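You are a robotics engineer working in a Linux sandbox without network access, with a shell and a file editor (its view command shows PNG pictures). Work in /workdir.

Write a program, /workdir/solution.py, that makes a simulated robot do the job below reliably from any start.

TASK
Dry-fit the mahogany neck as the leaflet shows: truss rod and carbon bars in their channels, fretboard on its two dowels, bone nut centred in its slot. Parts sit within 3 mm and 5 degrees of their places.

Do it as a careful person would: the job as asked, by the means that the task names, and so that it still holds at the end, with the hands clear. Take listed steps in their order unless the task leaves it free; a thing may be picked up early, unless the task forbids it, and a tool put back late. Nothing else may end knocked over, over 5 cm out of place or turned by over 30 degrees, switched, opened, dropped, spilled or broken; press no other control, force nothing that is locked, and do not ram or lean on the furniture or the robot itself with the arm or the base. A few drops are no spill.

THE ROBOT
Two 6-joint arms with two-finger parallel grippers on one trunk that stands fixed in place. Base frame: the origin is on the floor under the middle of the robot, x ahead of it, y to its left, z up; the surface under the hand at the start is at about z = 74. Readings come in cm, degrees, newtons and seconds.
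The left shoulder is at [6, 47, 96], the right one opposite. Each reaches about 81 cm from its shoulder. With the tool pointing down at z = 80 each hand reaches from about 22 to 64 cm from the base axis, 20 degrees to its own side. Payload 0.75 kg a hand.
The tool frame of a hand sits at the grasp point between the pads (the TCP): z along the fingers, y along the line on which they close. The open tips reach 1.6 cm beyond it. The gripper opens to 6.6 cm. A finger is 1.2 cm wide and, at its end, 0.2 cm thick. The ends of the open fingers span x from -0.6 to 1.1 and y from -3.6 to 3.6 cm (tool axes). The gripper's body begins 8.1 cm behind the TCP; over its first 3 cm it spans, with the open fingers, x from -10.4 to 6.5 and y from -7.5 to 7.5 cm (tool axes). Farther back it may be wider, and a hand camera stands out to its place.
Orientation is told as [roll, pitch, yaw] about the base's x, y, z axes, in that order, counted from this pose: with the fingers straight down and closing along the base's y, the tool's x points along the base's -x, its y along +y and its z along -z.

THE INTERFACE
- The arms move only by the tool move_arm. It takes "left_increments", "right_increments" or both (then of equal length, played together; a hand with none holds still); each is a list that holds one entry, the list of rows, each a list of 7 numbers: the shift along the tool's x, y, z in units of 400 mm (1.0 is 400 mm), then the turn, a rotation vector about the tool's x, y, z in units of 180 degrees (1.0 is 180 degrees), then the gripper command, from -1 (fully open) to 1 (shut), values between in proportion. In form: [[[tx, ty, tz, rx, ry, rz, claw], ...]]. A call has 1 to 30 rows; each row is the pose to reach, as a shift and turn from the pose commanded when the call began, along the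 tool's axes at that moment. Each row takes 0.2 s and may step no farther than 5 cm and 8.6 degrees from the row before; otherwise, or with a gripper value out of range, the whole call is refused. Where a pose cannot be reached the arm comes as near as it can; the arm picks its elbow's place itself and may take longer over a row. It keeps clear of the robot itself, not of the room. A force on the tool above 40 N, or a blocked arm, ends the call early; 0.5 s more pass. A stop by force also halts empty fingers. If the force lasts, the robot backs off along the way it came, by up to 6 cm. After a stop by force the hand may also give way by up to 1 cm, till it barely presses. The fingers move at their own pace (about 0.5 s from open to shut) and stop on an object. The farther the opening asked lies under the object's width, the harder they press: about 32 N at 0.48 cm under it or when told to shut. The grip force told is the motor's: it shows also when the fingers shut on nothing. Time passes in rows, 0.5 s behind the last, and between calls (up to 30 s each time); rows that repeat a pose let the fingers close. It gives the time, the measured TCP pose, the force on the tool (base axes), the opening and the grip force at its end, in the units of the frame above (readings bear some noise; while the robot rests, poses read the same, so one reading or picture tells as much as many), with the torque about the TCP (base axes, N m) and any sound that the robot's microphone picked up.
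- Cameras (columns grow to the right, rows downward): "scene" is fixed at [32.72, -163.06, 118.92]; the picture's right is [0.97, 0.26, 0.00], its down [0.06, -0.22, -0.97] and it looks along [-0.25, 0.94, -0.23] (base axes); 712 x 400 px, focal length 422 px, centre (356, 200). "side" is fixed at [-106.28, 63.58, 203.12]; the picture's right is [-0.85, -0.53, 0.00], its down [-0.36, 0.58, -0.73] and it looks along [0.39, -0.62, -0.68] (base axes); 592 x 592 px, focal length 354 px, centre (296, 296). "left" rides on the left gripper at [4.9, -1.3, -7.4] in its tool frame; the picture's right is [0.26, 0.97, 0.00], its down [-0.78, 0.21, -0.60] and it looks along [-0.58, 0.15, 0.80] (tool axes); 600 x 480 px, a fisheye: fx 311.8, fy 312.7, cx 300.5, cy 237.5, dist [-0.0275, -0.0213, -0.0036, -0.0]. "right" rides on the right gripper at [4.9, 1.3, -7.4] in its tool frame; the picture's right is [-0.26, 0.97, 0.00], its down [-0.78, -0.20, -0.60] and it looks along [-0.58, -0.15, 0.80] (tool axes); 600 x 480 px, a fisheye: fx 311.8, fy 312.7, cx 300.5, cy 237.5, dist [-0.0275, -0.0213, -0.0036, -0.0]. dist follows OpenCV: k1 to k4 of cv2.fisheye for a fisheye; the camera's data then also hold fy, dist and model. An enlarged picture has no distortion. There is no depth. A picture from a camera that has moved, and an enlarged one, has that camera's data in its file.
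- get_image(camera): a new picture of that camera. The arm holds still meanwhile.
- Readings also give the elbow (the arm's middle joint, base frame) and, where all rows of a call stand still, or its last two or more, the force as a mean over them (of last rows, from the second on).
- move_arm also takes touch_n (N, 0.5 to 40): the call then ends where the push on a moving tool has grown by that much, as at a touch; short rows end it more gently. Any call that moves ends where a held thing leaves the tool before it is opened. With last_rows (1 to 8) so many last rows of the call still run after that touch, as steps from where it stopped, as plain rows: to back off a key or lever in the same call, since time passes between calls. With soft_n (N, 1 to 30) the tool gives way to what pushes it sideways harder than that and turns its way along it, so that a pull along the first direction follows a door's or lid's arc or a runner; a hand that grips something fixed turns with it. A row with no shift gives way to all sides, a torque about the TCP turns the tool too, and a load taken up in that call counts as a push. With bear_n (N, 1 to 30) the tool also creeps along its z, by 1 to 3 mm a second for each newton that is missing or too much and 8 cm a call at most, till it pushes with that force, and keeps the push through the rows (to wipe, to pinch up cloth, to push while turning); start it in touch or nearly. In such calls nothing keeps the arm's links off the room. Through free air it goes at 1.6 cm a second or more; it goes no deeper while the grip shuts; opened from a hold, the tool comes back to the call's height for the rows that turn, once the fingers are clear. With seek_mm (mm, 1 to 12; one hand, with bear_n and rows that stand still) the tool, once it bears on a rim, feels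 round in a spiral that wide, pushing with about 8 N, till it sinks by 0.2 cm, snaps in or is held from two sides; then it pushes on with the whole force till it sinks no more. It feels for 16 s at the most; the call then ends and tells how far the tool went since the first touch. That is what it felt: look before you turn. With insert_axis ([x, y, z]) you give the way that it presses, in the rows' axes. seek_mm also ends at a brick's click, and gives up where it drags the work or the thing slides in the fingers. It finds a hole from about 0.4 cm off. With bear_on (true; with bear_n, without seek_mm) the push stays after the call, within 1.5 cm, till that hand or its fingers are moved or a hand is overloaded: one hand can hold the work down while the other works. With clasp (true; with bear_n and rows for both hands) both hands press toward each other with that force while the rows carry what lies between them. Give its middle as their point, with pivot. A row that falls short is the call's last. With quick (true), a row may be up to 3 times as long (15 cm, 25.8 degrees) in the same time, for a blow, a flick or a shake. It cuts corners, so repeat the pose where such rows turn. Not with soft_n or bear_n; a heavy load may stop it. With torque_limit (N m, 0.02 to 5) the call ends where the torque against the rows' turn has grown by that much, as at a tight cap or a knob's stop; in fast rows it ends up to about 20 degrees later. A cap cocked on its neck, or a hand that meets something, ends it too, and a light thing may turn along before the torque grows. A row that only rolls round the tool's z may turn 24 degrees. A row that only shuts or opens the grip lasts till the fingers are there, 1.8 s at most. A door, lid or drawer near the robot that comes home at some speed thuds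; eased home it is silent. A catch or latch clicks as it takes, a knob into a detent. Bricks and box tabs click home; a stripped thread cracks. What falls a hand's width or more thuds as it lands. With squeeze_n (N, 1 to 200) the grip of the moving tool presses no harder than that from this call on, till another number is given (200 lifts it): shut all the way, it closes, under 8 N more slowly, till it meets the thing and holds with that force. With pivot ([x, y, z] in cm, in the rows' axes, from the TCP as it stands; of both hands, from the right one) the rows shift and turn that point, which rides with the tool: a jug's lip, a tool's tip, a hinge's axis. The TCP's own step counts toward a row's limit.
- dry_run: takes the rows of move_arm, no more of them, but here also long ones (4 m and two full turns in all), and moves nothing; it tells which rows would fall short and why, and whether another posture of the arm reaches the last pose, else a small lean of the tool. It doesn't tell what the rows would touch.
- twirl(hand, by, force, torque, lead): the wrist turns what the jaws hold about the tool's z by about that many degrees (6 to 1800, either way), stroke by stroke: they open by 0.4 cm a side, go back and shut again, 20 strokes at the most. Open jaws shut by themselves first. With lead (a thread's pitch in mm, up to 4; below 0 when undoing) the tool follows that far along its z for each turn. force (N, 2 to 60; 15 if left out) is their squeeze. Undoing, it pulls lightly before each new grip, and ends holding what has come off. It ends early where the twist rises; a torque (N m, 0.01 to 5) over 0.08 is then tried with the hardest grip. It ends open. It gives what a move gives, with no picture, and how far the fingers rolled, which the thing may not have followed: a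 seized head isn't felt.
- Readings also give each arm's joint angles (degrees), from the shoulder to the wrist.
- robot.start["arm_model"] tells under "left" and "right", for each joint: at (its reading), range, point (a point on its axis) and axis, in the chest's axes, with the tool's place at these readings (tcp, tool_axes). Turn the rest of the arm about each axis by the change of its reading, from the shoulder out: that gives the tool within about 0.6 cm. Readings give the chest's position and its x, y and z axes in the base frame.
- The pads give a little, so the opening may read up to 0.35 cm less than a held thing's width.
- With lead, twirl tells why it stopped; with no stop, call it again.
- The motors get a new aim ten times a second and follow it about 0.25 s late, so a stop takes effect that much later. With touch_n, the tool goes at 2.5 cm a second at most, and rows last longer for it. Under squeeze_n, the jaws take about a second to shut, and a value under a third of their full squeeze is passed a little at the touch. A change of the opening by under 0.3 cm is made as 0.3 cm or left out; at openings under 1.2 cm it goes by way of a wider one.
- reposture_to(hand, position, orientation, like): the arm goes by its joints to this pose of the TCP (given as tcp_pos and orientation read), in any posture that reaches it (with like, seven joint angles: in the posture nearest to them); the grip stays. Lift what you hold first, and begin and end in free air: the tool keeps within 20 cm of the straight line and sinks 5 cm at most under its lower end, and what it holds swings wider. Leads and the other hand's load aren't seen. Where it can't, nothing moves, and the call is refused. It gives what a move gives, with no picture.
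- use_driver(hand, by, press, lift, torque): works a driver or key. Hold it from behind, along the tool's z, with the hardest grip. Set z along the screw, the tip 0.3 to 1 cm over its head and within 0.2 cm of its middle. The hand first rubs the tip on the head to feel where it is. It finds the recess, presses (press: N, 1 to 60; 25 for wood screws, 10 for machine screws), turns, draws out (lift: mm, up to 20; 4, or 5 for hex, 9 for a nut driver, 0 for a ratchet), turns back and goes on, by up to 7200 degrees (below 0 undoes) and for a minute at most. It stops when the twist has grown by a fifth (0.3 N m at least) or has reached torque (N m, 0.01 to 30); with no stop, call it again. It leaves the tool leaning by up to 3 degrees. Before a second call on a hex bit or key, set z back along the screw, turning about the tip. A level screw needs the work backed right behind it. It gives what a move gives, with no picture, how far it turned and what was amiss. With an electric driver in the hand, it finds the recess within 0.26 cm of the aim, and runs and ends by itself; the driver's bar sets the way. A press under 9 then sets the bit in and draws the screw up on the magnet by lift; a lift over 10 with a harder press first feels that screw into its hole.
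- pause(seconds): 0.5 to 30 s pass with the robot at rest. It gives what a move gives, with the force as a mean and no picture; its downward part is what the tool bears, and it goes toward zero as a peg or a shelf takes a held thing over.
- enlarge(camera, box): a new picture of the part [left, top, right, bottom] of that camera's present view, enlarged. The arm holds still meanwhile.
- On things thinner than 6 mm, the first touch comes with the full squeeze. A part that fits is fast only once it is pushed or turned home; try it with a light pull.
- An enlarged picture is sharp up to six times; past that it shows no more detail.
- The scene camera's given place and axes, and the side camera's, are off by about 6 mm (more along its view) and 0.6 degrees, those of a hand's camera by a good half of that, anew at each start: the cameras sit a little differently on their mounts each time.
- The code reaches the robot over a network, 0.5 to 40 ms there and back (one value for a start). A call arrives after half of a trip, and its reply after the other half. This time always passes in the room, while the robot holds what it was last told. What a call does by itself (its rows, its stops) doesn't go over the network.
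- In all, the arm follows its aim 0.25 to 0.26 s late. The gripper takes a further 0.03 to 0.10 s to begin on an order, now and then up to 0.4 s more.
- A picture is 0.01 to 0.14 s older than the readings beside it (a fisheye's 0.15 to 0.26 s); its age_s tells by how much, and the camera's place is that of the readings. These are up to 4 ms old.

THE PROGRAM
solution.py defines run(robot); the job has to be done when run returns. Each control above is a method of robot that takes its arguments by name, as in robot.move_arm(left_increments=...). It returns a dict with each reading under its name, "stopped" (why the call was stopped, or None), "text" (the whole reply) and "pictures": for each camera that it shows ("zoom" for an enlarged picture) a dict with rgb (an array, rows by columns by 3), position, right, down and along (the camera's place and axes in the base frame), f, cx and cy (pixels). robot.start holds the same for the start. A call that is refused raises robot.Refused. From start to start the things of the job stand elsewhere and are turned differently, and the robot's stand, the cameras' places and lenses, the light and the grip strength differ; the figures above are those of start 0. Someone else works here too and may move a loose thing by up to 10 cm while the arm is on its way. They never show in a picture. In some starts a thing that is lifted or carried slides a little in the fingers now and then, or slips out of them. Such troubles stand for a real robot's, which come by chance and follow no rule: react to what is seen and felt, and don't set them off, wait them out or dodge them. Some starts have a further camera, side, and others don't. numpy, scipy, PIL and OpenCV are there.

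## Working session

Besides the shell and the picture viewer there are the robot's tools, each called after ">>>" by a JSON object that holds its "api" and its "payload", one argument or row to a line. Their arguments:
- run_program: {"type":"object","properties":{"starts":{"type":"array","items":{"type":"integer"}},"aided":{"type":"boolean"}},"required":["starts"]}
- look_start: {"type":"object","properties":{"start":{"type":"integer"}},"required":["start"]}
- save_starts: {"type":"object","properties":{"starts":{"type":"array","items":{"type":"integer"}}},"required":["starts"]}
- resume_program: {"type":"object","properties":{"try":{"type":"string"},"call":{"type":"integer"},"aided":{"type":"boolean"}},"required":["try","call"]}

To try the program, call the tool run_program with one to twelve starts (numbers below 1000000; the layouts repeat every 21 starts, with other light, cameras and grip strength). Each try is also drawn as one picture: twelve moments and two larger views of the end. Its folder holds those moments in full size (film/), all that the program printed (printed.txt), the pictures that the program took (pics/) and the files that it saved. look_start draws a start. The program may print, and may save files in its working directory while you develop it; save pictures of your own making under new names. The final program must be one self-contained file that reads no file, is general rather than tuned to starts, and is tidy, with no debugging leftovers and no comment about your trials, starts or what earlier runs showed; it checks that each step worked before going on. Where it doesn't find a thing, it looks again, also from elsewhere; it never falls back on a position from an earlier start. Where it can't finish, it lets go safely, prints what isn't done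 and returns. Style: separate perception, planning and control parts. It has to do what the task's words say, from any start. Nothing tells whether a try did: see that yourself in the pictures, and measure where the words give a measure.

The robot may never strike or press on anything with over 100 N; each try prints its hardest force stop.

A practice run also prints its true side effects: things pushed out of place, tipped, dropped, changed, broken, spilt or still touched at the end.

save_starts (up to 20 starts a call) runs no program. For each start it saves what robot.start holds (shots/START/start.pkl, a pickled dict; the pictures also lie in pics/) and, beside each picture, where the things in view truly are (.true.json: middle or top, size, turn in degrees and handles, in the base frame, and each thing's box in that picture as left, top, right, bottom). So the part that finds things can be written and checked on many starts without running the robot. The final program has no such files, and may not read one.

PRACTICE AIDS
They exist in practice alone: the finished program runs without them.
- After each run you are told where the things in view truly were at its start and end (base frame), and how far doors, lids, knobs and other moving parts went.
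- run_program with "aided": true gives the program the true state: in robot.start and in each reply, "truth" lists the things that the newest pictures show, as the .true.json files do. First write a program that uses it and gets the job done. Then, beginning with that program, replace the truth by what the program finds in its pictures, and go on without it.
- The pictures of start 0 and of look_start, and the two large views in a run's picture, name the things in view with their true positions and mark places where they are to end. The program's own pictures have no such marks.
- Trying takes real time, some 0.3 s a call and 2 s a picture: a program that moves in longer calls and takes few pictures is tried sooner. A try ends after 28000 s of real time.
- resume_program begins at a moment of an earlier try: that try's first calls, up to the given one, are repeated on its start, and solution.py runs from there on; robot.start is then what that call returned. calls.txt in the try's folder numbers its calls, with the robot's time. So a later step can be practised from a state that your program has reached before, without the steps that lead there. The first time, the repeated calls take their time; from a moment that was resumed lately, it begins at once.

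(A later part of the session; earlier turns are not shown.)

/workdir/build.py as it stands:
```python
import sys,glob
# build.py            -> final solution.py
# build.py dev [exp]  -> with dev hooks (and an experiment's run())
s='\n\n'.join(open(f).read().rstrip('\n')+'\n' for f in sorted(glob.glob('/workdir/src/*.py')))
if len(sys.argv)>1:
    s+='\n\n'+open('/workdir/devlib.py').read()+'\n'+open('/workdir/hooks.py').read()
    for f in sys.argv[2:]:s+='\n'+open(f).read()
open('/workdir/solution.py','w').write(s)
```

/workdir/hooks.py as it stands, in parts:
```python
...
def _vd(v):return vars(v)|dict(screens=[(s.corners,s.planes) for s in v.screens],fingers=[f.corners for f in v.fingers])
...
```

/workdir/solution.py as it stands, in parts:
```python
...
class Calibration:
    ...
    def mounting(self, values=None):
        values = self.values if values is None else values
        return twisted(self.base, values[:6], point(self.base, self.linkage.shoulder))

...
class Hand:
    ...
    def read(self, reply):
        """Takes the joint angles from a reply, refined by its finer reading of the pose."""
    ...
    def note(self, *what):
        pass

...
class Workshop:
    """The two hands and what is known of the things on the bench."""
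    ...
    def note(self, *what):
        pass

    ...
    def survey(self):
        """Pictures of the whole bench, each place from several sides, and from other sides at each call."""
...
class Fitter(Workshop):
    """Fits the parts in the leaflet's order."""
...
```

```bash
cd /workdir; ls runs | tr '\n' ' '; ls -la runs/*/survey.pkl; cat mock.py; cat dev.py; ls exp; df -h . | tail -1
```

```text
003_start0 004_start0 005_start3 006_start3 007_start3 008_start13 009_start13 010_start0 011_start0 012_start1 013_start1 014_start5 015_start5 016_start18 016_start5 016_start6 016_start7 017_start18 017_start5 017_start6 017_start7 018_start0 019_start0 019_start13 019_start21 019_start26 019_start34 019_start5 020_start0 020_start21 020_start34 020_start5 021_start13 021_start3 022_start10 022_start13 022_start3 023_start10 023_start13 023_start3 024_start10 024_start13 024_start3 025_start3 026_start3 027_start10 027_start13 027_start3 028_start10 028_start13 029_start0 029_start5 030_start10 030_start3 031_start10 031_start3 032_start10 032_start12 032_start13 -rw-r--r-- 1 agent agent 40013779 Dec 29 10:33 runs/015_start5/survey.pkl
-rw-r--r-- 1 agent agent 46074503 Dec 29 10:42 runs/017_start18/survey.pkl
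-rw-r--r-- 1 agent agent 46074509 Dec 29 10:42 runs/017_start5/survey.pkl
-rw-r--r-- 1 agent agent 46074501 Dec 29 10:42 runs/017_start6/survey.pkl
-rw-r--r-- 1 agent agent 46074506 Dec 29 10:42 runs/017_start7/survey.pkl
# offline logic test: python3 mock.py START [exp file]   (ideal arms, truth instead of fits, no contact)
import sys,os,glob,pickle,json,time
ST=int(sys.argv[1]);D=f'/tmp/mock/x_start{ST}';os.makedirs(D,exist_ok=True);os.chdir(D)
for _f in sorted(glob.glob('/workdir/src/*.py')):exec(compile(open(_f).read(),_f,'exec'))
exec(open('/workdir/devlib.py').read())
exec(compile(open('/workdir/hooks.py').read().replace("sys.stdout=open('out.txt','w',buffering=1)","").replace('pickle.dump(','(lambda *a:0)('),'hooks.py','exec'))
for _f in sys.argv[2:]:
    if _f.endswith('.py'):exec(compile(open('/workdir/'+_f).read(),_f,'exec'))
LAY=json.load(open('/workdir/exp/layouts.json'))[str(ST%21)]
NK=pose((*LAY['neck'],74));BACK=inverse(NK)
class Refused(Exception):pass
class Robot:
    Refused=Refused
    def __init__(s):
        s.start=pickle.load(open(f'/workdir/shots/{ST%21}/start.pkl','rb'));s.calls=0;s.t=0;s.pics=0
        s.H={k:Hand(s,k) for k in('left','right')};s.cmd={k:h.command for k,h in s.H.items()};s.w={k:6.6 for k in s.H};s.held={}
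        s.things=[[k,np.array(p)] for k in KINDS for p in LAY[k.name]]
    def tool(s,k):return BACK@s.cmd[k]
    def reply(s):
        r=dict(stopped=None)
        for k,h in s.H.items():
            q=h.linkage.inverse(s.cmd[k]);a=np.zeros(7);a[JOINTS]=q/DEG*h.linkage.signs;c=h.linkage.forward(q)
            r|={k+'_joint angles':a,k+'_tcp_pos':origin(c),k+'_orientation':Rotation.from_matrix(c[:3,:3]@np.diag([-1.,1,-1])).as_euler('xyz',degrees=True),k+'_grip_width':s.w[k],k+'_grasp_force':30.*(k in s.held),k+'_ft_force':[0,0,0]}
            if norm(origin(c)-origin(s.cmd[k]))>.3:r['out of reach']=1
        return r
    def move_arm(s,**kw):
        s.calls+=1
        for k in s.H:
            if k+'_increments' not in kw:continue
            rows=np.array(kw[k+'_increments'][0]);s.t+=len(rows)*.2+.5;r=rows[-1];assert len(rows)<=30
            s.cmd[k]=s.cmd[k]@pose(r[:3]*40,turn(1.,r[3:6]*np.pi));w=3.3*(1-r[6]);T=s.tool(k)
            if k in s.held:
                th,hold,wd=s.held[k];th[1]=T@hold
                for g in th[0].goals:
                    g=min((g@y for y in th[0].symmetries),key=lambda p:norm(twist_between(p,th[1],origin(p))*[1,1,1,3,3,3]))
                    o=carry(th[1],th[0].marks)-carry(g,th[0].marks)
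                    if abs(o[:,:2]).max()<1 and o[:,2].min()<th[0].seat-.1:th[1]=shifted(g,Z*max(0,o[:,2].min()))
                if w>wd:
                    del s.held[k]
                    for g in th[0].goals:
                        if norm(origin(g)-origin(th[1]))<1.5:th[1]=min((g@y for y in th[0].symmetries),key=lambda p:norm(twist_between(p,th[1],origin(p))))
            elif w<s.w[k]:
                for th in s.things:
                    pts=carry(inverse(th[1])@T,[(x,y,z) for x in np.linspace(*TIP_X,5) for y in np.arange(-3.3,3.3,.05) for z in(1.55,1.3)])
                    ins=th[0].shape.solids[0].distance(pts)<0
                    if ins.any():
                        y=carry(inverse(T)@th[1],pts[ins])[:,1];wd=np.ptp(y)+.05
                        if wd>w and abs(y).max()<s.w[k]/2+.05:
                            th[1]=shifted(th[1],-T[:3,1]*(y.max()+y.min())/2);s.held[k]=th,inverse(T)@th[1],wd-.1
            s.w[k]=s.held[k][2] if k in s.held else w
        return s.reply()
    def reposture_to(s,hand,position,orientation,**kw):
        s.cmd[hand]=pose(position,Rotation.from_euler('xyz',orientation,degrees=True).as_matrix()@np.diag([-1.,1,-1]));return s.reply()
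    def pic(s,k,zoom):
        s.pics+=1;c=s.cmd[k]@s.H[k].told_mount;p=dict(s.start['pictures'][k],position=origin(c),right=c[:3,0],down=c[:3,1],along=c[:3,2]);return p
    def get_image(s,camera):return dict(pictures={camera:s.pic(camera,0)})
    def enlarge(s,camera,box):return dict(pictures=dict(zoom=s.pic(camera,1)))
Hand.PLAY=Hand.PLAY*0
R=Robot()
def fit_shape(views,shape,guess,doubt,reaches,pivot=None):
    if shape in(NECK,BARE_NECK):return Fit(pose(),np.eye(6)*1e5,1,500,1,50)
    c=[p@y for k,p in R.things if k.shape is shape for y in k.symmetries]
    p=min(c,key=lambda p:norm(twist_between(guess,p,origin(guess))*[1,1,1,3,3,3]));ok=float(norm(origin(p)-origin(guess))<2.5)
    return Fit(p if ok else guess,np.eye(6)*1e4,ok,300,ok,20)
def search_neck(view,guess,*a):return guess
def _stock(self,*a,**k):
    for h in self.hands:
        if not h.calibration.tools:
            h.bias*=0;h.calibration=Calibration(h.linkage,BACK);h.calibration.learn(h.q,BACK@h.linkage.forward(h.q),np.eye(6)*1e-6);self.park(h)
    self.leaflet=leaflet_solid(np.array(LAY['leaflet']))
    self.stands={BLOCK:np.array(LAY['block']),ROD_REST:np.array(LAY['rod rest']),BOARD_REST:np.array(LAY['board rest'])}
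    for k in KINDS:
        free=[p for kk,p in R.things if kk is k and not any(q.goal is not None and norm(origin(q.goal)-origin(p))<.5 for q in self.parts)]
        for part,p in zip([q for q in self.parts if q.kind is k and q.goal is None],free):part.place=p
Workshop.take_stock=_stock
if 'quiet' in sys.argv:
    _n0=_note
    def _note(self,kind,*a):
        if kind not in('look','land','measure','offsets','sunk','gripped','found'):_n0(self,kind,*a)
    Workshop.note=_note;Hand.note=_note
_run(R)
print('MOCK',ST,'calls',R.calls,'pics',R.pics,'t %.0f'%R.t,'seated',[int(any(norm(origin(g)-origin(p))<.01 for g in k.goals)) for k,p in R.things])
# offline helpers: exec(open('dev.py').read())
import glob,pickle,time,sys,json,os
for _f in sorted(glob.glob('/workdir/src/*.py')):exec(compile(open(_f).read(),_f,'exec'))
exec(open('/workdir/devlib.py').read())
def _pp(p):return '(%.2f %.2f %.2f) y%.1f p%.1f r%.1f'%(*origin(p),np.arctan2(-p[0,1],p[1,1])/DEG,np.arcsin(p[2,1].clip(-1,1))/DEG,np.arcsin(-p[2,0].clip(-1,1))/DEG) if p is not None else 'None'
arm_fit.py
ba.pkl
ba.py
base.py
cal.py
dow.py
dow2.py
dow3.py
dry.py
e1.py
e10.py
e2.py
e20.py
e3.py
e4.py
e5.py
e6.py
e7.py
e8.py
e9.py
fing.pkl
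fing.py
geo.py
infl.py
land.py
lay.py
layouts.json
m1.py
mklay.py
nut.py
play.py
probe.py
skip.py
stiff.py
stiff2.py
sunk.py
tilt.py
vis.py
/dev/vda        252G   11G   71G  14% /
```

```bash
cd /workdir; cat >> hooks.py <<'EOF'
_survey0=Workshop.survey
def _survey(self):
    V=_survey0(self)
    pickle.dump(dict(views=[_vd(v) for v in V],mounting=[h.calibration.mounting() for h in self.hands],parts=[(p.place,p.goal) for p in self.parts]),open(f'dbg/survey{self.surveys}.pkl','wb'))
    return V
Workshop.survey=_survey
EOF
cat > exp/surv.py <<'EOF'
def _run(robot):
    F=Fitter(robot);F.survey();F.note('state')
EOF
python3 build.py dev exp/surv.py; python3 -c "import ast;ast.parse(open('solution.py').read())"
```

```text
(no output)
```

>>> {"api": "run_program", "payload": {
  "starts": [42,43,44,45,46,47,48,49,50,51,52,53]
}}

```text
start 42: the program ran to its end; ended at 117 s after 107 calls; force stops 0; side effects: none; picture: runs/033_start42/film.png
truly, at the start (base frame, cm): blue truss rod middle [42.0, -28.9, 75.8], turned -89.0 degrees; carbon bar middle [33.6, -29.0, 75.7], turned -89.0 degrees; carbon bar middle [37.8, -28.9, 75.7], turned -89.0 degrees; dotted fretboard middle [63.4, -23.4, 75.7], turned -89.0 degrees; black dowel middle [33.5, -0.2, 74.9], turned -146.0 degrees; black dowel middle [32.4, 2.4, 74.9], turned 121.0 degrees; bone top nut middle [46.0, 16.7, 74.6], turned 89.0 degrees; dowel block middle [39.5, 9.0, 75.0], turned -90.0 degrees; mahogany neck middle [53.0, -15.4, 76.0], turned -90.0 degrees; rod rest middle [37.8, -28.9, 74.8], turned -89.0 degrees; gold speed knob middle [37.7, -57.3, 76.5], turned 90.0 degrees; gold speed knob middle [43.5, -57.3, 76.5], turned 90.0 degrees; thumbwheel post middle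 [49.3, -57.5, 76.5], turned 90.0 degrees; brown pickup box lid flap middle [49.5, 31.2, 74.1], turned to 0.0 degrees (shut 90.0, open 0.0); tailpiece stud middle [54.5, -57.5, 76.3], turned 90.0 degrees; cream switch tip middle [43.5, -62.5, 77.0], turned 90.0 degrees
truly, at the end (base frame, cm): blue truss rod middle [42.0, -28.9, 75.8], turned -89.0 degrees; carbon bar middle [33.6, -29.0, 75.7], turned -89.0 degrees; carbon bar middle [37.8, -28.9, 75.7], turned -89.0 degrees; dotted fretboard middle [63.4, -23.4, 75.7], turned -89.0 degrees; black dowel middle [33.5, -0.2, 74.9], turned -146.0 degrees; black dowel middle [32.4, 2.4, 74.9], turned 121.0 degrees; bone top nut middle [46.0, 16.7, 74.6], turned 89.0 degrees; dowel block middle [39.5, 9.0, 75.0], turned -90.0 degrees; mahogany neck middle [53.0, -15.4, 76.0], turned -90.0 degrees; brown pickup box lid flap middle [49.5, 31.2, 74.1], turned to 0.0 degrees (shut 90.0, open 0.0); rod rest middle [37.8, -28.9, 74.8], turned -89.0 degrees; gold speed knob middle [37.7, -57.3, 76.5], turned 90.0 degrees; fretboard rest middle [63.4, -23.4, 74.7], turned -89.0 degrees; gold speed knob middle [43.5, -57.3, 76.5], turned 90.0 degrees; gold speed knob middle [37.7, -62.5, 76.5], turned 90.0 degrees; neck leaflet middle [83.2, -14.3, 87.3], turned -79.0 degrees
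truly, parts that move: brown pickup box lid flap turns from 90 (shut) to 0 (open) degrees: 0 at the start, 0 to 0 on the way, 0 at the end; brown pickup box right lid wing turns from 90 (shut) to 0 (open) degrees: 0 at the start, 0 to 0 on the way, 0 at the end; brown pickup box right back ear turns from 90 (shut) to 0 (open) degrees: 0 at the start, 0 to 0 on the way, 0 at the end; brown pickup box lid turns from 90 (shut) to 0 (open) degrees: 0 at the start, 0 to 0 on the way, 0 at the end; brown pickup box right side turns from 90 (shut) to 0 (open) degrees: 0 at the start, 0 to 0 on the way, 0 at the end; brown pickup box back wall turns from 90 (shut) to 0 (open) degrees: -0 at the start, -0 to -0 on the way, -0 at the end; brown pickup box left lid wing turns from 90 (shut) to 0 (open) degrees: 0 at the start, 0 to 0 on the way, 0 at the end

start 43: the program ran to its end; ended at 122 s after 109 calls; force stops 0; side effects: none; picture: runs/033_start43/film.png
truly, at the start (base frame, cm): blue truss rod middle [44.2, -4.9, 75.8], turned -94.0 degrees; carbon bar middle [35.9, -4.2, 75.7], turned -94.0 degrees; carbon bar middle [40.1, -4.5, 75.7], turned -94.0 degrees; dotted fretboard middle [64.9, 6.5, 75.7], turned -92.0 degrees; black dowel middle [31.3, 26.9, 74.9], turned 118.0 degrees; black dowel middle [29.8, 5.8, 74.9], turned -135.0 degrees; bone top nut middle [60.1, 15.7, 74.6], turned -104.0 degrees; rod rest middle [40.1, -4.5, 74.8], turned -94.0 degrees; dowel block middle [39.5, 29.0, 75.0], turned -90.0 degrees; mahogany neck middle [53.0, 4.6, 76.0], turned -90.0 degrees; gold speed knob middle [37.7, -37.3, 76.5], turned 90.0 degrees; gold speed knob middle [43.5, -37.3, 76.5], turned 90.0 degrees; thumbwheel post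 middle [49.3, -37.5, 76.5], turned 90.0 degrees; gold speed knob middle [37.7, -42.5, 76.5], turned 90.0 degrees; cream switch tip middle [43.5, -42.5, 77.0], turned 90.0 degrees; tailpiece stud middle [54.5, -37.5, 76.3], turned 90.0 degrees
truly, at the end (base frame, cm): blue truss rod middle [44.2, -4.9, 75.8], turned -94.0 degrees; carbon bar middle [35.9, -4.2, 75.7], turned -94.0 degrees; carbon bar middle [40.1, -4.5, 75.7], turned -94.0 degrees; dotted fretboard middle [64.9, 6.5, 75.7], turned -92.0 degrees; black dowel middle [29.8, 5.8, 74.9], turned -135.0 degrees; bone top nut middle [60.1, 15.7, 74.6], turned -104.0 degrees; mahogany neck middle [53.0, 4.6, 76.0], turned -90.0 degrees; fretboard rest middle [64.9, 6.5, 74.7], turned -92.0 degrees; dowel block middle [39.5, 29.0, 75.0], turned -90.0 degrees; gold speed knob middle [37.7, -42.5, 76.5], turned 90.0 degrees; gold speed knob middle [37.7, -37.3, 76.5], turned 90.0 degrees; gold speed knob middle [37.7, -47.7, 76.5], turned 90.0 degrees; cream switch tip middle [43.5, -42.5, 77.0], turned 90.0 degrees; gold speed knob middle [43.5, -37.3, 76.5], turned 90.0 degrees; knurled switch nut middle [43.5, -47.7, 76.7], turned 90.0 degrees; rod rest middle [40.1, -4.5, 74.8], turned -94.0 degrees
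truly, parts that move: brown pickup box right lid wing turns from 90 (shut) to 0 (open) degrees: 0 at the start, 0 to 0 on the way, 0 at the end; brown pickup box lid flap turns from 90 (shut) to 0 (open) degrees: 0 at the start, 0 to 0 on the way, 0 at the end; brown pickup box lid turns from 90 (shut) to 0 (open) degrees: 0 at the start, 0 to 0 on the way, 0 at the end; brown pickup box right back ear turns from 90 (shut) to 0 (open) degrees: 0 at the start, 0 to 0 on the way, 0 at the end; brown pickup box left lid wing turns from 90 (shut) to 0 (open) degrees: 0 at the start, 0 to 0 on the way, 0 at the end

start 44: the program ran to its end; ended at 125 s after 113 calls; force stops 0; side effects: none; picture: runs/033_start44/film.png
truly, at the start (base frame, cm): blue truss rod middle [47.9, -20.6, 75.8], turned -83.0 degrees; carbon bar middle [39.5, -21.6, 75.7], turned -83.0 degrees; carbon bar middle [43.7, -21.1, 75.7], turned -83.0 degrees; dotted fretboard middle [67.8, -24.0, 75.7], turned -90.0 degrees; black dowel middle [49.8, 11.0, 74.9], turned 37.0 degrees; black dowel middle [45.9, 6.0, 74.9], turned 60.0 degrees; bone top nut middle [41.6, -19.4, 74.6], turned 109.0 degrees; dowel block middle [41.4, 11.6, 75.0], turned -97.0 degrees; rod rest middle [43.7, -21.1, 74.8], turned -83.0 degrees; gold speed knob middle [42.7, -57.3, 76.5], turned 90.0 degrees; mahogany neck middle [58.0, -15.4, 76.0], turned -90.0 degrees; gold speed knob middle [48.5, -57.3, 76.5], turned 90.0 degrees
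truly, at the end (base frame, cm): blue truss rod middle [47.9, -20.6, 75.8], turned -83.0 degrees; carbon bar middle [39.5, -21.6, 75.7], turned -83.0 degrees; carbon bar middle [43.7, -21.1, 75.7], turned -83.0 degrees; dotted fretboard middle [67.8, -24.0, 75.7], turned -90.0 degrees; black dowel middle [45.9, 6.0, 74.9], turned 60.0 degrees; dowel block middle [41.4, 11.6, 75.0], turned -97.0 degrees; mahogany neck middle [58.0, -15.4, 76.0], turned -90.0 degrees; brown pickup box lid flap middle [54.5, 31.2, 74.1], turned to 0.0 degrees (shut 90.0, open 0.0); rod rest middle [43.7, -21.1, 74.8], turned -83.0 degrees; gold speed knob middle [42.7, -57.3, 76.5], turned 90.0 degrees; fretboard rest middle [67.8, -24.0, 74.7], turned -90.0 degrees; gold speed knob middle [48.5, -57.3, 76.5], turned 90.0 degrees; brown pickup box lid middle [54.5, 41.0, 74.1], turned to 0.0 degrees (shut 90.0, open 0.0); brown pickup box left lid wing middle [65.7, 40.7, 74.1], turned to 0.0 degrees (shut 90.0, open 0.0); gold speed knob middle [42.7, -67.7, 76.5], turned 90.0 degrees; brown pickup box right lid wing middle [43.3, 40.7, 74.1], turned to 0.0 degrees (shut 90.0, open 0.0)
truly, parts that move: brown pickup box right lid wing turns from 90 (shut) to 0 (open) degrees: 0 at the start, 0 to 0 on the way, 0 at the end; brown pickup box right back ear turns from 90 (shut) to 0 (open) degrees: 0 at the start, 0 to 0 on the way, 0 at the end; brown pickup box right side turns from 90 (shut) to 0 (open) degrees: 0 at the start, 0 to 0 on the way, 0 at the end; brown pickup box lid turns from 90 (shut) to 0 (open) degrees: 0 at the start, 0 to 0 on the way, 0 at the end; brown pickup box lid flap turns from 90 (shut) to 0 (open) degrees: 0 at the start, 0 to 0 on the way, 0 at the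 end; brown pickup box back wall turns from 90 (shut) to 0 (open) degrees: -0 at the start, -0 to -0 on the way, -0 at the end; brown pickup box left lid wing turns from 90 (shut) to 0 (open) degrees: 0 at the start, 0 to 0 on the way, 0 at the end; brown pickup box left back ear turns from 90 (shut) to 0 (open) degrees: 0 at the start, 0 to 0 on the way, 0 at the end

start 45: the program ran to its end; ended at 124 s after 108 calls; force stops 0; side effects: none; picture: runs/033_start45/film.png
truly, at the start (base frame, cm): blue truss rod middle [37.6, -26.8, 75.8], turned -83.0 degrees; carbon bar middle [29.3, -27.8, 75.7], turned -83.0 degrees; carbon bar middle [33.5, -27.3, 75.7], turned -83.0 degrees; dotted fretboard middle [60.4, -31.2, 75.7], turned -87.0 degrees; black dowel middle [53.9, -1.7, 74.9], turned -90.0 degrees; black dowel middle [41.4, 2.2, 74.9], turned 89.0 degrees; bone top nut middle [29.3, 12.9, 74.6], turned 49.0 degrees; dowel block middle [34.5, 4.0, 75.0], turned -90.0 degrees; rod rest middle [33.5, -27.3, 74.8], turned -83.0 degrees; gold speed knob middle [38.5, -62.3, 76.5], turned 90.0 degrees; thumbwheel post middle [44.3, -62.5, 76.5], turned 90.0 degrees; gold speed knob middle [32.7, -62.3, 76.5], turned 90.0 degrees; tailpiece stud middle [49.5, -62.5, 76.3], turned 90.0 degrees; mahogany neck middle [48.0, -20.4, 76.0], turned -90.0 degrees; brown pickup box lid flap middle [44.5, 26.2, 74.1], turned to 0.0 degrees (shut 90.0, open 0.0); cream switch tip middle [38.5, -67.5, 77.0], turned 90.0 degrees
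truly, at the end (base frame, cm): blue truss rod middle [37.6, -26.8, 75.8], turned -83.0 degrees; carbon bar middle [29.3, -27.8, 75.7], turned -83.0 degrees; carbon bar middle [33.5, -27.3, 75.7], turned -83.0 degrees; dotted fretboard middle [60.4, -31.2, 75.7], turned -87.0 degrees; black dowel middle [53.9, -1.7, 74.9], turned -90.0 degrees; black dowel middle [41.4, 2.2, 74.9], turned 89.0 degrees; bone top nut middle [29.3, 12.9, 74.6], turned 49.0 degrees; dowel block middle [34.5, 4.0, 75.0], turned -90.0 degrees; mahogany neck middle [48.0, -20.4, 76.0], turned -90.0 degrees; rod rest middle [33.5, -27.3, 74.8], turned -83.0 degrees; brown pickup box lid flap middle [44.5, 26.2, 74.1], turned to 0.0 degrees (shut 90.0, open 0.0); gold speed knob middle [32.7, -62.3, 76.5], turned 90.0 degrees; gold speed knob middle [38.5, -62.3, 76.5], turned 90.0 degrees; fretboard rest middle [60.4, -31.2, 74.7], turned -87.0 degrees; neck leaflet middle [80.9, -21.9, 87.3], turned -94.0 degrees; gold speed knob middle [32.7, -67.5, 76.5], turned 90.0 degrees
truly, parts that move: brown pickup box lid flap turns from 90 (shut) to 0 (open) degrees: 0 at the start, 0 to 0 on the way, 0 at the end; brown pickup box right lid wing turns from 90 (shut) to 0 (open) degrees: 0 at the start, 0 to 0 on the way, 0 at the end; brown pickup box right back ear turns from 90 (shut) to 0 (open) degrees: 0 at the start, 0 to 0 on the way, 0 at the end; brown pickup box right side turns from 90 (shut) to 0 (open) degrees: 0 at the start, 0 to 0 on the way, 0 at the end; brown pickup box lid turns from 90 (shut) to 0 (open) degrees: 0 at the start, 0 to 0 on the way, 0 at the end; brown pickup box back wall turns from 90 (shut) to 0 (open) degrees: -0 at the start, -0 to -0 on the way, -0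 at the end; brown pickup box left lid wing turns from 90 (shut) to 0 (open) degrees: 0 at the start, 0 to 0 on the way, 0 at the end; brown pickup box left back ear turns from 90 (shut) to 0 (open) degrees: 0 at the start, 0 to 0 on the way, 0 at the end

start 46: the program ran to its end; ended at 122 s after 107 calls; force stops 0; side effects: none; picture: runs/033_start46/film.png
truly, at the start (base frame, cm): blue truss rod middle [47.5, -21.4, 75.8], turned -93.0 degrees; carbon bar middle [39.1, -21.0, 75.7], turned -93.0 degrees; carbon bar middle [43.3, -21.2, 75.7], turned -93.0 degrees; dotted fretboard middle [73.1, -19.6, 75.7], turned -85.0 degrees; black dowel middle [35.5, 1.7, 74.9], turned -36.0 degrees; black dowel middle [44.1, 4.2, 74.9], turned 38.0 degrees; bone top nut middle [36.3, 17.8, 74.6], turned 97.0 degrees; rod rest middle [43.3, -21.2, 74.8], turned -93.0 degrees; dowel block middle [44.5, 14.0, 75.0], turned -90.0 degrees; mahogany neck middle [58.0, -10.4, 76.0], turned -90.0 degrees; gold speed knob middle [42.7, -52.3, 76.5], turned 90.0 degrees; gold speed knob middle [48.5, -52.3, 76.5], turned 90.0 degrees; thumbwheel post middle [54.3, -52.5, 76.5], turned 90.0 degrees; gold speed knob middle [42.7, -57.5, 76.5], turned 90.0 degrees; brown pickup box lid flap middle [54.5, 36.2, 74.1], turned to 0.0 degrees (shut 90.0, open 0.0)
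truly, at the end (base frame, cm): blue truss rod middle [47.5, -21.4, 75.8], turned -93.0 degrees; carbon bar middle [39.1, -21.0, 75.7], turned -93.0 degrees; carbon bar middle [43.3, -21.2, 75.7], turned -93.0 degrees; dotted fretboard middle [73.1, -19.6, 75.7], turned -85.0 degrees; black dowel middle [35.5, 1.7, 74.9], turned -36.0 degrees; black dowel middle [44.1, 4.2, 74.9], turned 38.0 degrees; dowel block middle [44.5, 14.0, 75.0], turned -90.0 degrees; mahogany neck middle [58.0, -10.4, 76.0], turned -90.0 degrees; gold speed knob middle [42.7, -52.3, 76.5], turned 90.0 degrees; gold speed knob middle [42.7, -57.5, 76.5], turned 90.0 degrees; gold speed knob middle [48.5, -52.3, 76.5], turned 90.0 degrees; rod rest middle [43.3, -21.2, 74.8], turned -93.0 degrees; cream switch tip middle [48.5, -57.5, 77.0], turned 90.0 degrees; gold speed knob middle [42.7, -62.7, 76.5], turned 90.0 degrees; brown pickup box lid flap middle [54.5, 36.2, 74.1], turned to 0.0 degrees (shut 90.0, open 0.0); thumbwheel post middle [54.3, -52.5, 76.5], turned 90.0 degrees
truly, parts that move: brown pickup box lid flap turns from 90 (shut) to 0 (open) degrees: 0 at the start, 0 to 0 on the way, 0 at the end; brown pickup box right lid wing turns from 90 (shut) to 0 (open) degrees: 0 at the start, 0 to 0 on the way, 0 at the end; brown pickup box right back ear turns from 90 (shut) to 0 (open) degrees: 0 at the start, 0 to 0 on the way, 0 at the end; brown pickup box lid turns from 90 (shut) to 0 (open) degrees: 0 at the start, 0 to 0 on the way, 0 at the end; brown pickup box right side turns from 90 (shut) to 0 (open) degrees: 0 at the start, 0 to 0 on the way, 0 at the end; brown pickup box left lid wing turns from 90 (shut) to 0 (open) degrees: 0 at the start, 0 to 0 on the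 way, 0 at the end

start 47: the program ran to its end; ended at 122 s after 108 calls; force stops 0; side effects: none; picture: runs/033_start47/film.png
truly, at the start (base frame, cm): blue truss rod middle [49.9, -21.6, 75.8], turned -93.0 degrees; carbon bar middle [41.5, -21.2, 75.7], turned -93.0 degrees; carbon bar middle [45.7, -21.4, 75.7], turned -93.0 degrees; dotted fretboard middle [69.4, -21.9, 75.7], turned -90.0 degrees; black dowel middle [37.0, 18.0, 74.9], turned 50.0 degrees; bone top nut middle [47.7, -10.8, 75.5], turned -96.0 degrees; dowel block middle [44.5, 9.0, 75.0], turned -90.0 degrees; rod rest middle [45.7, -21.4, 74.8], turned -93.0 degrees; mahogany neck middle [58.0, -15.4, 76.0], turned -90.0 degrees; brown pickup box lid flap middle [54.5, 31.2, 74.1], turned to 0.0 degrees (shut 90.0, open 0.0)
truly, at the end (base frame, cm): blue truss rod middle [49.9, -21.6, 75.8], turned -93.0 degrees; carbon bar middle [41.5, -21.2, 75.7], turned -93.0 degrees; carbon bar middle [45.7, -21.4, 75.7], turned -93.0 degrees; dotted fretboard middle [69.4, -21.9, 75.7], turned -90.0 degrees; black dowel middle [52.6, 5.7, 74.9], turned 41.0 degrees; bone top nut middle [47.7, -10.8, 75.5], turned -96.0 degrees; dowel block middle [44.5, 9.0, 75.0], turned -90.0 degrees; mahogany neck middle [58.0, -15.4, 76.0], turned -90.0 degrees; brown pickup box lid flap middle [54.5, 31.2, 74.1], turned to 0.0 degrees (shut 90.0, open 0.0); rod rest middle [45.7, -21.4, 74.8], turned -93.0 degrees; fretboard rest middle [69.4, -21.9, 74.7], turned -90.0 degrees; gold speed knob middle [42.7, -57.3, 76.5], turned 90.0 degrees; gold speed knob middle [42.7, -62.5, 76.5], turned 90.0 degrees; gold speed knob middle [48.5, -57.3, 76.5], turned 90.0 degrees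; neck leaflet middle [86.4, -16.7, 87.3], turned -95.0 degrees; brown pickup box lid middle [54.5, 41.0, 74.1], turned to 0.0 degrees (shut 90.0, open 0.0)
truly, parts that move: brown pickup box lid flap turns from 90 (shut) to 0 (open) degrees: 0 at the start, 0 to 0 on the way, 0 at the end; brown pickup box right lid wing turns from 90 (shut) to 0 (open) degrees: 0 at the start, 0 to 0 on the way, 0 at the end; brown pickup box right back ear turns from 90 (shut) to 0 (open) degrees: 0 at the start, 0 to 0 on the way, 0 at the end; brown pickup box right side turns from 90 (shut) to 0 (open) degrees: 0 at the start, 0 to 0 on the way, 0 at the end; brown pickup box lid turns from 90 (shut) to 0 (open) degrees: 0 at the start, 0 to 0 on the way, 0 at the end; brown pickup box back wall turns from 90 (shut) to 0 (open) degrees: -0 at the start, -0 to -0 on the way, -0 at the end; brown pickup box left lid wing turns from 90 (shut) to 0 (open) degrees: 0 at the start, 0 to 0 on the way, 0 at the end

start 48: the program ran to its end; ended at 117 s after 108 calls; force stops 0; side effects: none; picture: runs/033_start48/film.png
truly, at the start (base frame, cm): blue truss rod middle [41.5, -3.3, 75.8], turned -91.0 degrees; carbon bar middle [33.1, -3.2, 75.7], turned -91.0 degrees; carbon bar middle [37.3, -3.2, 75.7], turned -91.0 degrees; dotted fretboard middle [64.1, -2.0, 75.7], turned -91.0 degrees; black dowel middle [45.4, 20.0, 74.9], turned 20.0 degrees; black dowel middle [32.9, 19.4, 74.9], turned -76.0 degrees; bone top nut middle [62.0, 11.3, 76.6], turned -54.0 degrees; rod rest middle [37.3, -3.2, 74.8], turned -91.0 degrees; dowel block middle [39.5, 29.0, 75.0], turned -90.0 degrees; mahogany neck middle [53.0, 4.6, 76.0], turned -90.0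 degrees; gold speed knob middle [37.7, -37.3, 76.5], turned 90.0 degrees; gold speed knob middle [43.5, -37.3, 76.5], turned 90.0 degrees; fretboard rest middle [64.1, -2.0, 74.7], turned -91.0 degrees; thumbwheel post middle [49.3, -37.5, 76.5], turned 90.0 degrees; gold speed knob middle [37.7, -42.5, 76.5], turned 90.0 degrees; cream switch tip middle [43.5, -42.5, 77.0], turned 90.0 degrees
truly, at the end (base frame, cm): blue truss rod middle [41.5, -3.3, 75.8], turned -91.0 degrees; carbon bar middle [33.1, -3.2, 75.7], turned -91.0 degrees; carbon bar middle [37.3, -3.2, 75.7], turned -91.0 degrees; dotted fretboard middle [64.1, -2.0, 75.7], turned -91.0 degrees; black dowel middle [45.4, 20.0, 74.9], turned 20.0 degrees; black dowel middle [32.9, 19.4, 74.9], turned -76.0 degrees; bone top nut middle [62.0, 11.3, 76.6], turned -54.0 degrees; mahogany neck middle [53.0, 4.6, 76.0], turned -90.0 degrees; dowel block middle [39.5, 29.0, 75.0], turned -90.0 degrees; fretboard rest middle [64.1, -2.0, 74.7], turned -91.0 degrees; gold speed knob middle [37.7, -37.3, 76.5], turned 90.0 degrees; gold speed knob middle [37.7, -42.5, 76.5], turned 90.0 degrees; gold speed knob middle [37.7, -47.7, 76.5], turned 90.0 degrees; cream switch tip middle [43.5, -42.5, 77.0], turned 90.0 degrees; gold speed knob middle [43.5, -37.3, 76.5], turned 90.0 degrees; knurled switch nut middle [43.5, -47.7, 76.7], turned 90.0 degrees
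truly, parts that move: brown pickup box right lid wing turns from 90 (shut) to 0 (open) degrees: 0 at the start, 0 to 0 on the way, 0 at the end; brown pickup box lid flap turns from 90 (shut) to 0 (open) degrees: 0 at the start, 0 to 0 on the way, 0 at the end; brown pickup box lid turns from 90 (shut) to 0 (open) degrees: 0 at the start, 0 to 0 on the way, 0 at the end; brown pickup box right back ear turns from 90 (shut) to 0 (open) degrees: 0 at the start, 0 to 0 on the way, 0 at the end; brown pickup box left lid wing turns from 90 (shut) to 0 (open) degrees: 0 at the start, 0 to 0 on the way, 0 at the end

start 49: the program ran to its end; ended at 129 s after 118 calls; force stops 0; side effects: none; picture: runs/033_start49/film.png
truly, at the start (base frame, cm): blue truss rod middle [54.5, -22.0, 75.8], turned -87.0 degrees; carbon bar middle [46.1, -22.5, 75.7], turned -87.0 degrees; carbon bar middle [50.3, -22.3, 75.7], turned -87.0 degrees; dotted fretboard middle [74.9, -28.7, 75.7], turned -86.0 degrees; black dowel middle [48.1, -21.7, 74.9], turned 15.0 degrees; bone top nut middle [47.4, 16.9, 74.6], turned 24.0 degrees; rod rest middle [50.3, -22.3, 74.8], turned -87.0 degrees; dowel block middle [49.5, 9.0, 75.0], turned -90.0 degrees; mahogany neck middle [63.0, -15.4, 76.0], turned -90.0 degrees; brown pickup box lid flap middle [59.5, 31.2, 74.1], turned to 0.0 degrees (shut 90.0, open 0.0); brown pickup box right lid wing middle [48.3, 40.7, 74.1], turned to 0.0 degrees (shut 90.0, open 0.0); gold speed knob middle [47.7, -57.3, 76.5], turned 90.0 degrees
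truly, at the end (base frame, cm): blue truss rod middle [54.5, -22.0, 75.8], turned -87.0 degrees; carbon bar middle [46.1, -22.5, 75.7], turned -87.0 degrees; carbon bar middle [50.3, -22.3, 75.7], turned -87.0 degrees; dotted fretboard middle [74.9, -28.7, 75.7], turned -86.0 degrees; black dowel middle [47.6, 2.5, 74.9], turned -54.0 degrees; bone top nut middle [47.4, 16.9, 74.6], turned 24.0 degrees; dowel block middle [49.5, 9.0, 75.0], turned -90.0 degrees; mahogany neck middle [63.0, -15.4, 76.0], turned -90.0 degrees; brown pickup box lid flap middle [59.5, 31.2, 74.1], turned to 0.0 degrees (shut 90.0, open 0.0); neck leaflet middle [91.8, -9.5, 87.3], turned -88.0 degrees; rod rest middle [50.3, -22.3, 74.8], turned -87.0 degrees; gold speed knob middle [47.7, -57.3, 76.5], turned 90.0 degrees; brown pickup box lid middle [59.5, 41.0, 74.1], turned to 0.0 degrees (shut 90.0, open 0.0); brown pickup box left lid wing middle [70.7, 40.7, 74.1], turned to 0.0 degrees (shut 90.0, open 0.0); fretboard rest middle [74.9, -28.7, 74.7], turned -86.0 degrees; brown pickup box right lid wing middle [48.3, 40.7, 74.1], turned to 0.0 degrees (shut 90.0, open 0.0)
truly, parts that move: brown pickup box lid flap turns from 90 (shut) to 0 (open) degrees: 0 at the start, 0 to 0 on the way, 0 at the end; brown pickup box right lid wing turns from 90 (shut) to 0 (open) degrees: 0 at the start, 0 to 0 on the way, 0 at the end; brown pickup box right back ear turns from 90 (shut) to 0 (open) degrees: 0 at the start, 0 to 0 on the way, 0 at the end; brown pickup box right side turns from 90 (shut) to 0 (open) degrees: 0 at the start, 0 to 0 on the way, 0 at the end; brown pickup box lid turns from 90 (shut) to 0 (open) degrees: 0 at the start, 0 to 0 on the way, 0 at the end;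 brown pickup box back wall turns from 90 (shut) to 0 (open) degrees: -0 at the start, -0 to -0 on the way, -0 at the end; brown pickup box left lid wing turns from 90 (shut) to 0 (open) degrees: 0 at the start, 0 to 0 on the way, 0 at the end; brown pickup box left back ear turns from 90 (shut) to 0 (open) degrees: 0 at the start, 0 to 0 on the way, 0 at the end

start 50: the program ran to its end; ended at 119 s after 108 calls; force stops 0; side effects: none; picture: runs/033_start50/film.png
truly, at the start (base frame, cm): blue truss rod middle [41.3, -20.0, 75.8], turned -89.0 degrees; carbon bar middle [32.9, -20.1, 75.7], turned -89.0 degrees; carbon bar middle [37.1, -20.0, 75.7], turned -89.0 degrees; dotted fretboard middle [66.0, -16.6, 75.7], turned -92.0 degrees; black dowel middle [44.8, 1.2, 74.9], turned -15.0 degrees; bone top nut middle [31.6, 16.6, 74.6], turned -66.0 degrees; rod rest middle [37.1, -20.0, 74.8], turned -89.0 degrees; mahogany neck middle [53.0, -15.4, 76.0], turned -90.0 degrees; dowel block middle [37.0, 11.2, 75.0], turned -101.0 degrees; fretboard rest middle [66.0, -16.6, 74.7], turned -92.0 degrees; gold speed knob middle [37.7, -57.3, 76.5], turned 90.0 degrees; gold speed knob middle [43.5, -57.3, 76.5], turned 90.0 degrees; thumbwheel post middle [49.3, -57.5, 76.5], turned 90.0 degrees
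truly, at the end (base frame, cm): blue truss rod middle [41.3, -20.0, 75.8], turned -89.0 degrees; carbon bar middle [32.9, -20.1, 75.7], turned -89.0 degrees; carbon bar middle [37.1, -20.0, 75.7], turned -89.0 degrees; dotted fretboard middle [66.0, -16.6, 75.7], turned -92.0 degrees; black dowel middle [58.9, -4.2, 74.9], turned 55.0 degrees; black dowel middle [44.8, 1.2, 74.9], turned -15.0 degrees; bone top nut middle [31.6, 16.6, 74.6], turned -66.0 degrees; mahogany neck middle [53.0, -15.4, 76.0], turned -90.0 degrees; dowel block middle [37.0, 11.2, 75.0], turned -101.0 degrees; fretboard rest middle [66.0, -16.6, 74.7], turned -92.0 degrees; gold speed knob middle [37.7, -57.3, 76.5], turned 90.0 degrees; brown pickup box lid flap middle [49.5, 31.2, 74.1], turned to 0.0 degrees (shut 90.0, open 0.0); rod rest middle [37.1, -20.0, 74.8], turned -89.0 degrees; gold speed knob middle [43.5, -57.3, 76.5], turned 90.0 degrees; gold speed knob middle [37.7, -62.5, 76.5], turned 90.0 degrees; neck leaflet middle [83.5, -17.4, 87.3], turned -97.0 degrees
truly, parts that move: brown pickup box right lid wing turns from 90 (shut) to 0 (open) degrees: 0 at the start, 0 to 0 on the way, 0 at the end; brown pickup box right back ear turns from 90 (shut) to 0 (open) degrees: 0 at the start, 0 to 0 on the way, 0 at the end; brown pickup box lid turns from 90 (shut) to 0 (open) degrees: 0 at the start, 0 to 0 on the way, 0 at the end; brown pickup box right side turns from 90 (shut) to 0 (open) degrees: 0 at the start, 0 to 0 on the way, 0 at the end; brown pickup box lid flap turns from 90 (shut) to 0 (open) degrees: 0 at the start, 0 to 0 on the way, 0 at the end; brown pickup box back wall turns from 90 (shut) to 0 (open) degrees: -0 at the start, -0 to -0 on the way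, -0 at the end; brown pickup box left lid wing turns from 90 (shut) to 0 (open) degrees: 0 at the start, 0 to 0 on the way, 0 at the end; brown pickup box left back ear turns from 90 (shut) to 0 (open) degrees: 0 at the start, 0 to 0 on the way, 0 at the end

start 51: the program ran to its end; ended at 117 s after 108 calls; force stops 0; side effects: none; picture: runs/033_start51/film.png
truly, at the start (base frame, cm): blue truss rod middle [42.5, -25.0, 75.8], turned -85.0 degrees; carbon bar middle [34.1, -25.7, 75.7], turned -85.0 degrees; carbon bar middle [38.3, -25.3, 75.7], turned -85.0 degrees; dotted fretboard middle [65.4, -15.7, 75.7], turned -91.0 degrees; black dowel middle [32.5, 14.5, 74.9], turned 121.0 degrees; black dowel middle [33.5, 10.6, 74.9], turned 47.0 degrees; bone top nut middle [37.1, -5.4, 74.6], turned -81.0 degrees; dowel block middle [39.5, 9.0, 75.0], turned -90.0 degrees; rod rest middle [38.3, -25.3, 74.8], turned -85.0 degrees; mahogany neck middle [53.0, -15.4, 76.0], turned -90.0 degrees; gold speed knob middle [37.7, -57.3, 76.5], turned 90.0 degrees
truly, at the end (base frame, cm): blue truss rod middle [42.5, -25.0, 75.8], turned -85.0 degrees; carbon bar middle [34.1, -25.7, 75.7], turned -85.0 degrees; carbon bar middle [38.3, -25.3, 75.7], turned -85.0 degrees; dotted fretboard middle [65.4, -15.7, 75.7], turned -91.0 degrees; black dowel middle [32.5, 14.5, 74.9], turned 121.0 degrees; black dowel middle [33.5, 10.6, 74.9], turned 47.0 degrees; bone top nut middle [37.1, -5.4, 74.6], turned -81.0 degrees; dowel block middle [39.5, 9.0, 75.0], turned -90.0 degrees; mahogany neck middle [53.0, -15.4, 76.0], turned -90.0 degrees; fretboard rest middle [65.4, -15.7, 74.7], turned -91.0 degrees; gold speed knob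 middle [37.7, -57.3, 76.5], turned 90.0 degrees; rod rest middle [38.3, -25.3, 74.8], turned -85.0 degrees; brown pickup box lid flap middle [49.5, 31.2, 74.1], turned to 0.0 degrees (shut 90.0, open 0.0); gold speed knob middle [43.5, -57.3, 76.5], turned 90.0 degrees; neck leaflet middle [85.1, -13.2, 87.3], turned -97.0 degrees; gold speed knob middle [37.7, -62.5, 76.5], turned 90.0 degrees
truly, parts that move: brown pickup box right lid wing turns from 90 (shut) to 0 (open) degrees: 0 at the start, 0 to 0 on the way, 0 at the end; brown pickup box right back ear turns from 90 (shut) to 0 (open) degrees: 0 at the start, 0 to 0 on the way, 0 at the end; brown pickup box lid turns from 90 (shut) to 0 (open) degrees: 0 at the start, 0 to 0 on the way, 0 at the end; brown pickup box right side turns from 90 (shut) to 0 (open) degrees: 0 at the start, 0 to 0 on the way, 0 at the end; brown pickup box lid flap turns from 90 (shut) to 0 (open) degrees: 0 at the start, 0 to 0 on the way, 0 at the end; brown pickup box back wall turns from 90 (shut) to 0 (open) degrees: -0 at the start, -0 to -0 on the way, -0 at the end; brown pickup box left lid wing turns from 90 (shut) to 0 (open) degrees: 0 at the start, 0 to 0 on the way, 0 at the end

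start 52: the program ran to its end; ended at 129 s after 109 calls; force stops 0; side effects: none; picture: runs/033_start52/film.png
truly, at the start (base frame, cm): blue truss rod middle [37.0, -22.4, 75.8], turned -94.0 degrees; carbon bar middle [28.6, -21.8, 75.7], turned -94.0 degrees; carbon bar middle [32.8, -22.1, 75.7], turned -94.0 degrees; dotted fretboard middle [60.1, -20.1, 75.7], turned -91.0 degrees; black dowel middle [36.0, 16.4, 74.9], turned 151.0 degrees; black dowel middle [41.8, -7.9, 74.9], turned -42.0 degrees; bone top nut middle [28.6, 5.3, 74.6], turned 103.0 degrees; dowel block middle [34.5, 9.0, 75.0], turned -90.0 degrees; mahogany neck middle [48.0, -15.4, 76.0], turned -90.0 degrees; brown pickup box lid flap middle [44.5, 31.2, 74.1], turned to 0.0 degrees (shut 90.0, open 0.0); rod rest middle [32.8, -22.1, 74.8], turned -94.0 degrees; brown pickup box right lid wing middle [33.3, 40.7, 74.1], turned to 0.0 degrees (shut 90.0, open 0.0); brown pickup box lid middle [44.5, 41.0, 74.1], turned to 0.0 degrees (shut 90.0, open 0.0); fretboard rest middle [60.1, -20.1, 74.7], turned -91.0 degrees; gold speed knob middle [32.7, -57.3, 76.5], turned 90.0 degrees; gold speed knob middle [38.5, -57.3, 76.5], turned 90.0 degrees
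truly, at the end (base frame, cm): blue truss rod middle [37.0, -22.4, 75.8], turned -94.0 degrees; carbon bar middle [28.6, -21.8, 75.7], turned -94.0 degrees; carbon bar middle [32.8, -22.1, 75.7], turned -94.0 degrees; dotted fretboard middle [60.1, -20.1, 75.7], turned -91.0 degrees; black dowel middle [36.0, 16.4, 74.9], turned 151.0 degrees; black dowel middle [41.8, -7.9, 74.9], turned -42.0 degrees; bone top nut middle [28.6, 5.3, 74.6], turned 103.0 degrees; dowel block middle [34.5, 9.0, 75.0], turned -90.0 degrees; mahogany neck middle [48.0, -15.4, 76.0], turned -90.0 degrees; gold speed knob middle [32.7, -57.3, 76.5], turned 90.0 degrees; fretboard rest middle [60.1, -20.1, 74.7], turned -91.0 degrees; gold speed knob middle [38.5, -57.3, 76.5], turned 90.0 degrees; rod rest middle [32.8, -22.1, 74.8], turned -94.0 degrees; brown pickup box lid flap middle [44.5, 31.2, 74.1], turned to 0.0 degrees (shut 90.0, open 0.0); gold speed knob middle [32.7, -62.5, 76.5], turned 90.0 degrees; cream switch tip middle [38.5, -62.5, 77.0], turned 90.0 degrees
truly, parts that move: brown pickup box lid flap turns from 90 (shut) to 0 (open) degrees: 0 at the start, 0 to 0 on the way, 0 at the end; brown pickup box right lid wing turns from 90 (shut) to 0 (open) degrees: 0 at the start, 0 to 0 on the way, 0 at the end; brown pickup box lid turns from 90 (shut) to 0 (open) degrees: 0 at the start, 0 to 0 on the way, 0 at the end; brown pickup box right back ear turns from 90 (shut) to 0 (open) degrees: 0 at the start, 0 to 0 on the way, 0 at the end; brown pickup box back wall turns from 90 (shut) to 0 (open) degrees: -0 at the start, -0 to -0 on the way, -0 at the end; brown pickup box right side turns from 90 (shut) to 0 (open) degrees: 0 at the start, 0 to 0 on the way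, 0 at the end; brown pickup box left lid wing turns from 90 (shut) to 0 (open) degrees: 0 at the start, 0 to 0 on the way, 0 at the end

start 53: the program ran to its end; ended at 109 s after 107 calls; force stops 0; side effects: none; picture: runs/033_start53/film.png
truly, at the start (base frame, cm): blue truss rod middle [40.7, -27.0, 75.8], turned -90.0 degrees; carbon bar middle [32.3, -26.9, 75.7], turned -90.0 degrees; carbon bar middle [36.5, -27.0, 75.7], turned -90.0 degrees; dotted fretboard middle [59.9, -32.1, 75.7], turned -90.0 degrees; black dowel middle [36.2, 14.3, 74.9], turned -35.0 degrees; black dowel middle [38.3, 0.4, 74.9], turned -84.0 degrees; bone top nut middle [26.9, -9.8, 74.6], turned -92.0 degrees; dowel block middle [33.1, 0.1, 75.0], turned -72.0 degrees; rod rest middle [36.5, -27.0, 74.8], turned -90.0 degrees; mahogany neck middle [48.0, -20.4, 76.0], turned -90.0 degrees; brown pickup box lid flap middle [44.5, 26.2, 74.1], turned to 0.0 degrees (shut 90.0, open 0.0); fretboard rest middle [59.9, -32.1, 74.7], turned -90.0 degrees; gold speed knob middle [32.7, -62.3, 76.5], turned 90.0 degrees; gold speed knob middle [38.5, -62.3, 76.5], turned 90.0 degrees; thumbwheel post middle [44.3, -62.5, 76.5], turned 90.0 degrees; brown pickup box right lid wing middle [33.3, 35.7, 74.1], turned to 0.0 degrees (shut 90.0, open 0.0)
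truly, at the end (base frame, cm): blue truss rod middle [40.7, -27.0, 75.8], turned -90.0 degrees; carbon bar middle [32.3, -26.9, 75.7], turned -90.0 degrees; carbon bar middle [36.5, -27.0, 75.7], turned -90.0 degrees; dotted fretboard middle [59.9, -32.1, 75.7], turned -90.0 degrees; black dowel middle [36.2, 14.3, 74.9], turned -35.0 degrees; black dowel middle [38.3, 0.4, 74.9], turned -84.0 degrees; bone top nut middle [26.9, -9.8, 74.6], turned -92.0 degrees; dowel block middle [33.1, 0.1, 75.0], turned -72.0 degrees; mahogany neck middle [48.0, -20.4, 76.0], turned -90.0 degrees; rod rest middle [36.5, -27.0, 74.8], turned -90.0 degrees; brown pickup box lid flap middle [44.5, 26.2, 74.1], turned to 0.0 degrees (shut 90.0, open 0.0); gold speed knob middle [32.7, -62.3, 76.5], turned 90.0 degrees; gold speed knob middle [38.5, -62.3, 76.5], turned 90.0 degrees; fretboard rest middle [59.9, -32.1, 74.7], turned -90.0 degrees; neck leaflet middle [77.5, -24.3, 87.3], turned -88.0 degrees; gold speed knob middle [32.7, -67.5, 76.5], turned 90.0 degrees
truly, parts that move: brown pickup box lid flap turns from 90 (shut) to 0 (open) degrees: 0 at the start, 0 to 0 on the way, 0 at the end; brown pickup box right lid wing turns from 90 (shut) to 0 (open) degrees: 0 at the start, 0 to 0 on the way, 0 at the end; brown pickup box right back ear turns from 90 (shut) to 0 (open) degrees: 0 at the start, 0 to 0 on the way, 0 at the end; brown pickup box right side turns from 90 (shut) to 0 (open) degrees: 0 at the start, 0 to 0 on the way, 0 at the end; brown pickup box lid turns from 90 (shut) to 0 (open) degrees: 0 at the start, 0 to 0 on the way, 0 at the end; brown pickup box back wall turns from 90 (shut) to 0 (open) degrees: -0 at the start, -0 to -0 on the way,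 -0 at the end; brown pickup box left lid wing turns from 90 (shut) to 0 (open) degrees: 0 at the start, 0 to 0 on the way, 0 at the end
```

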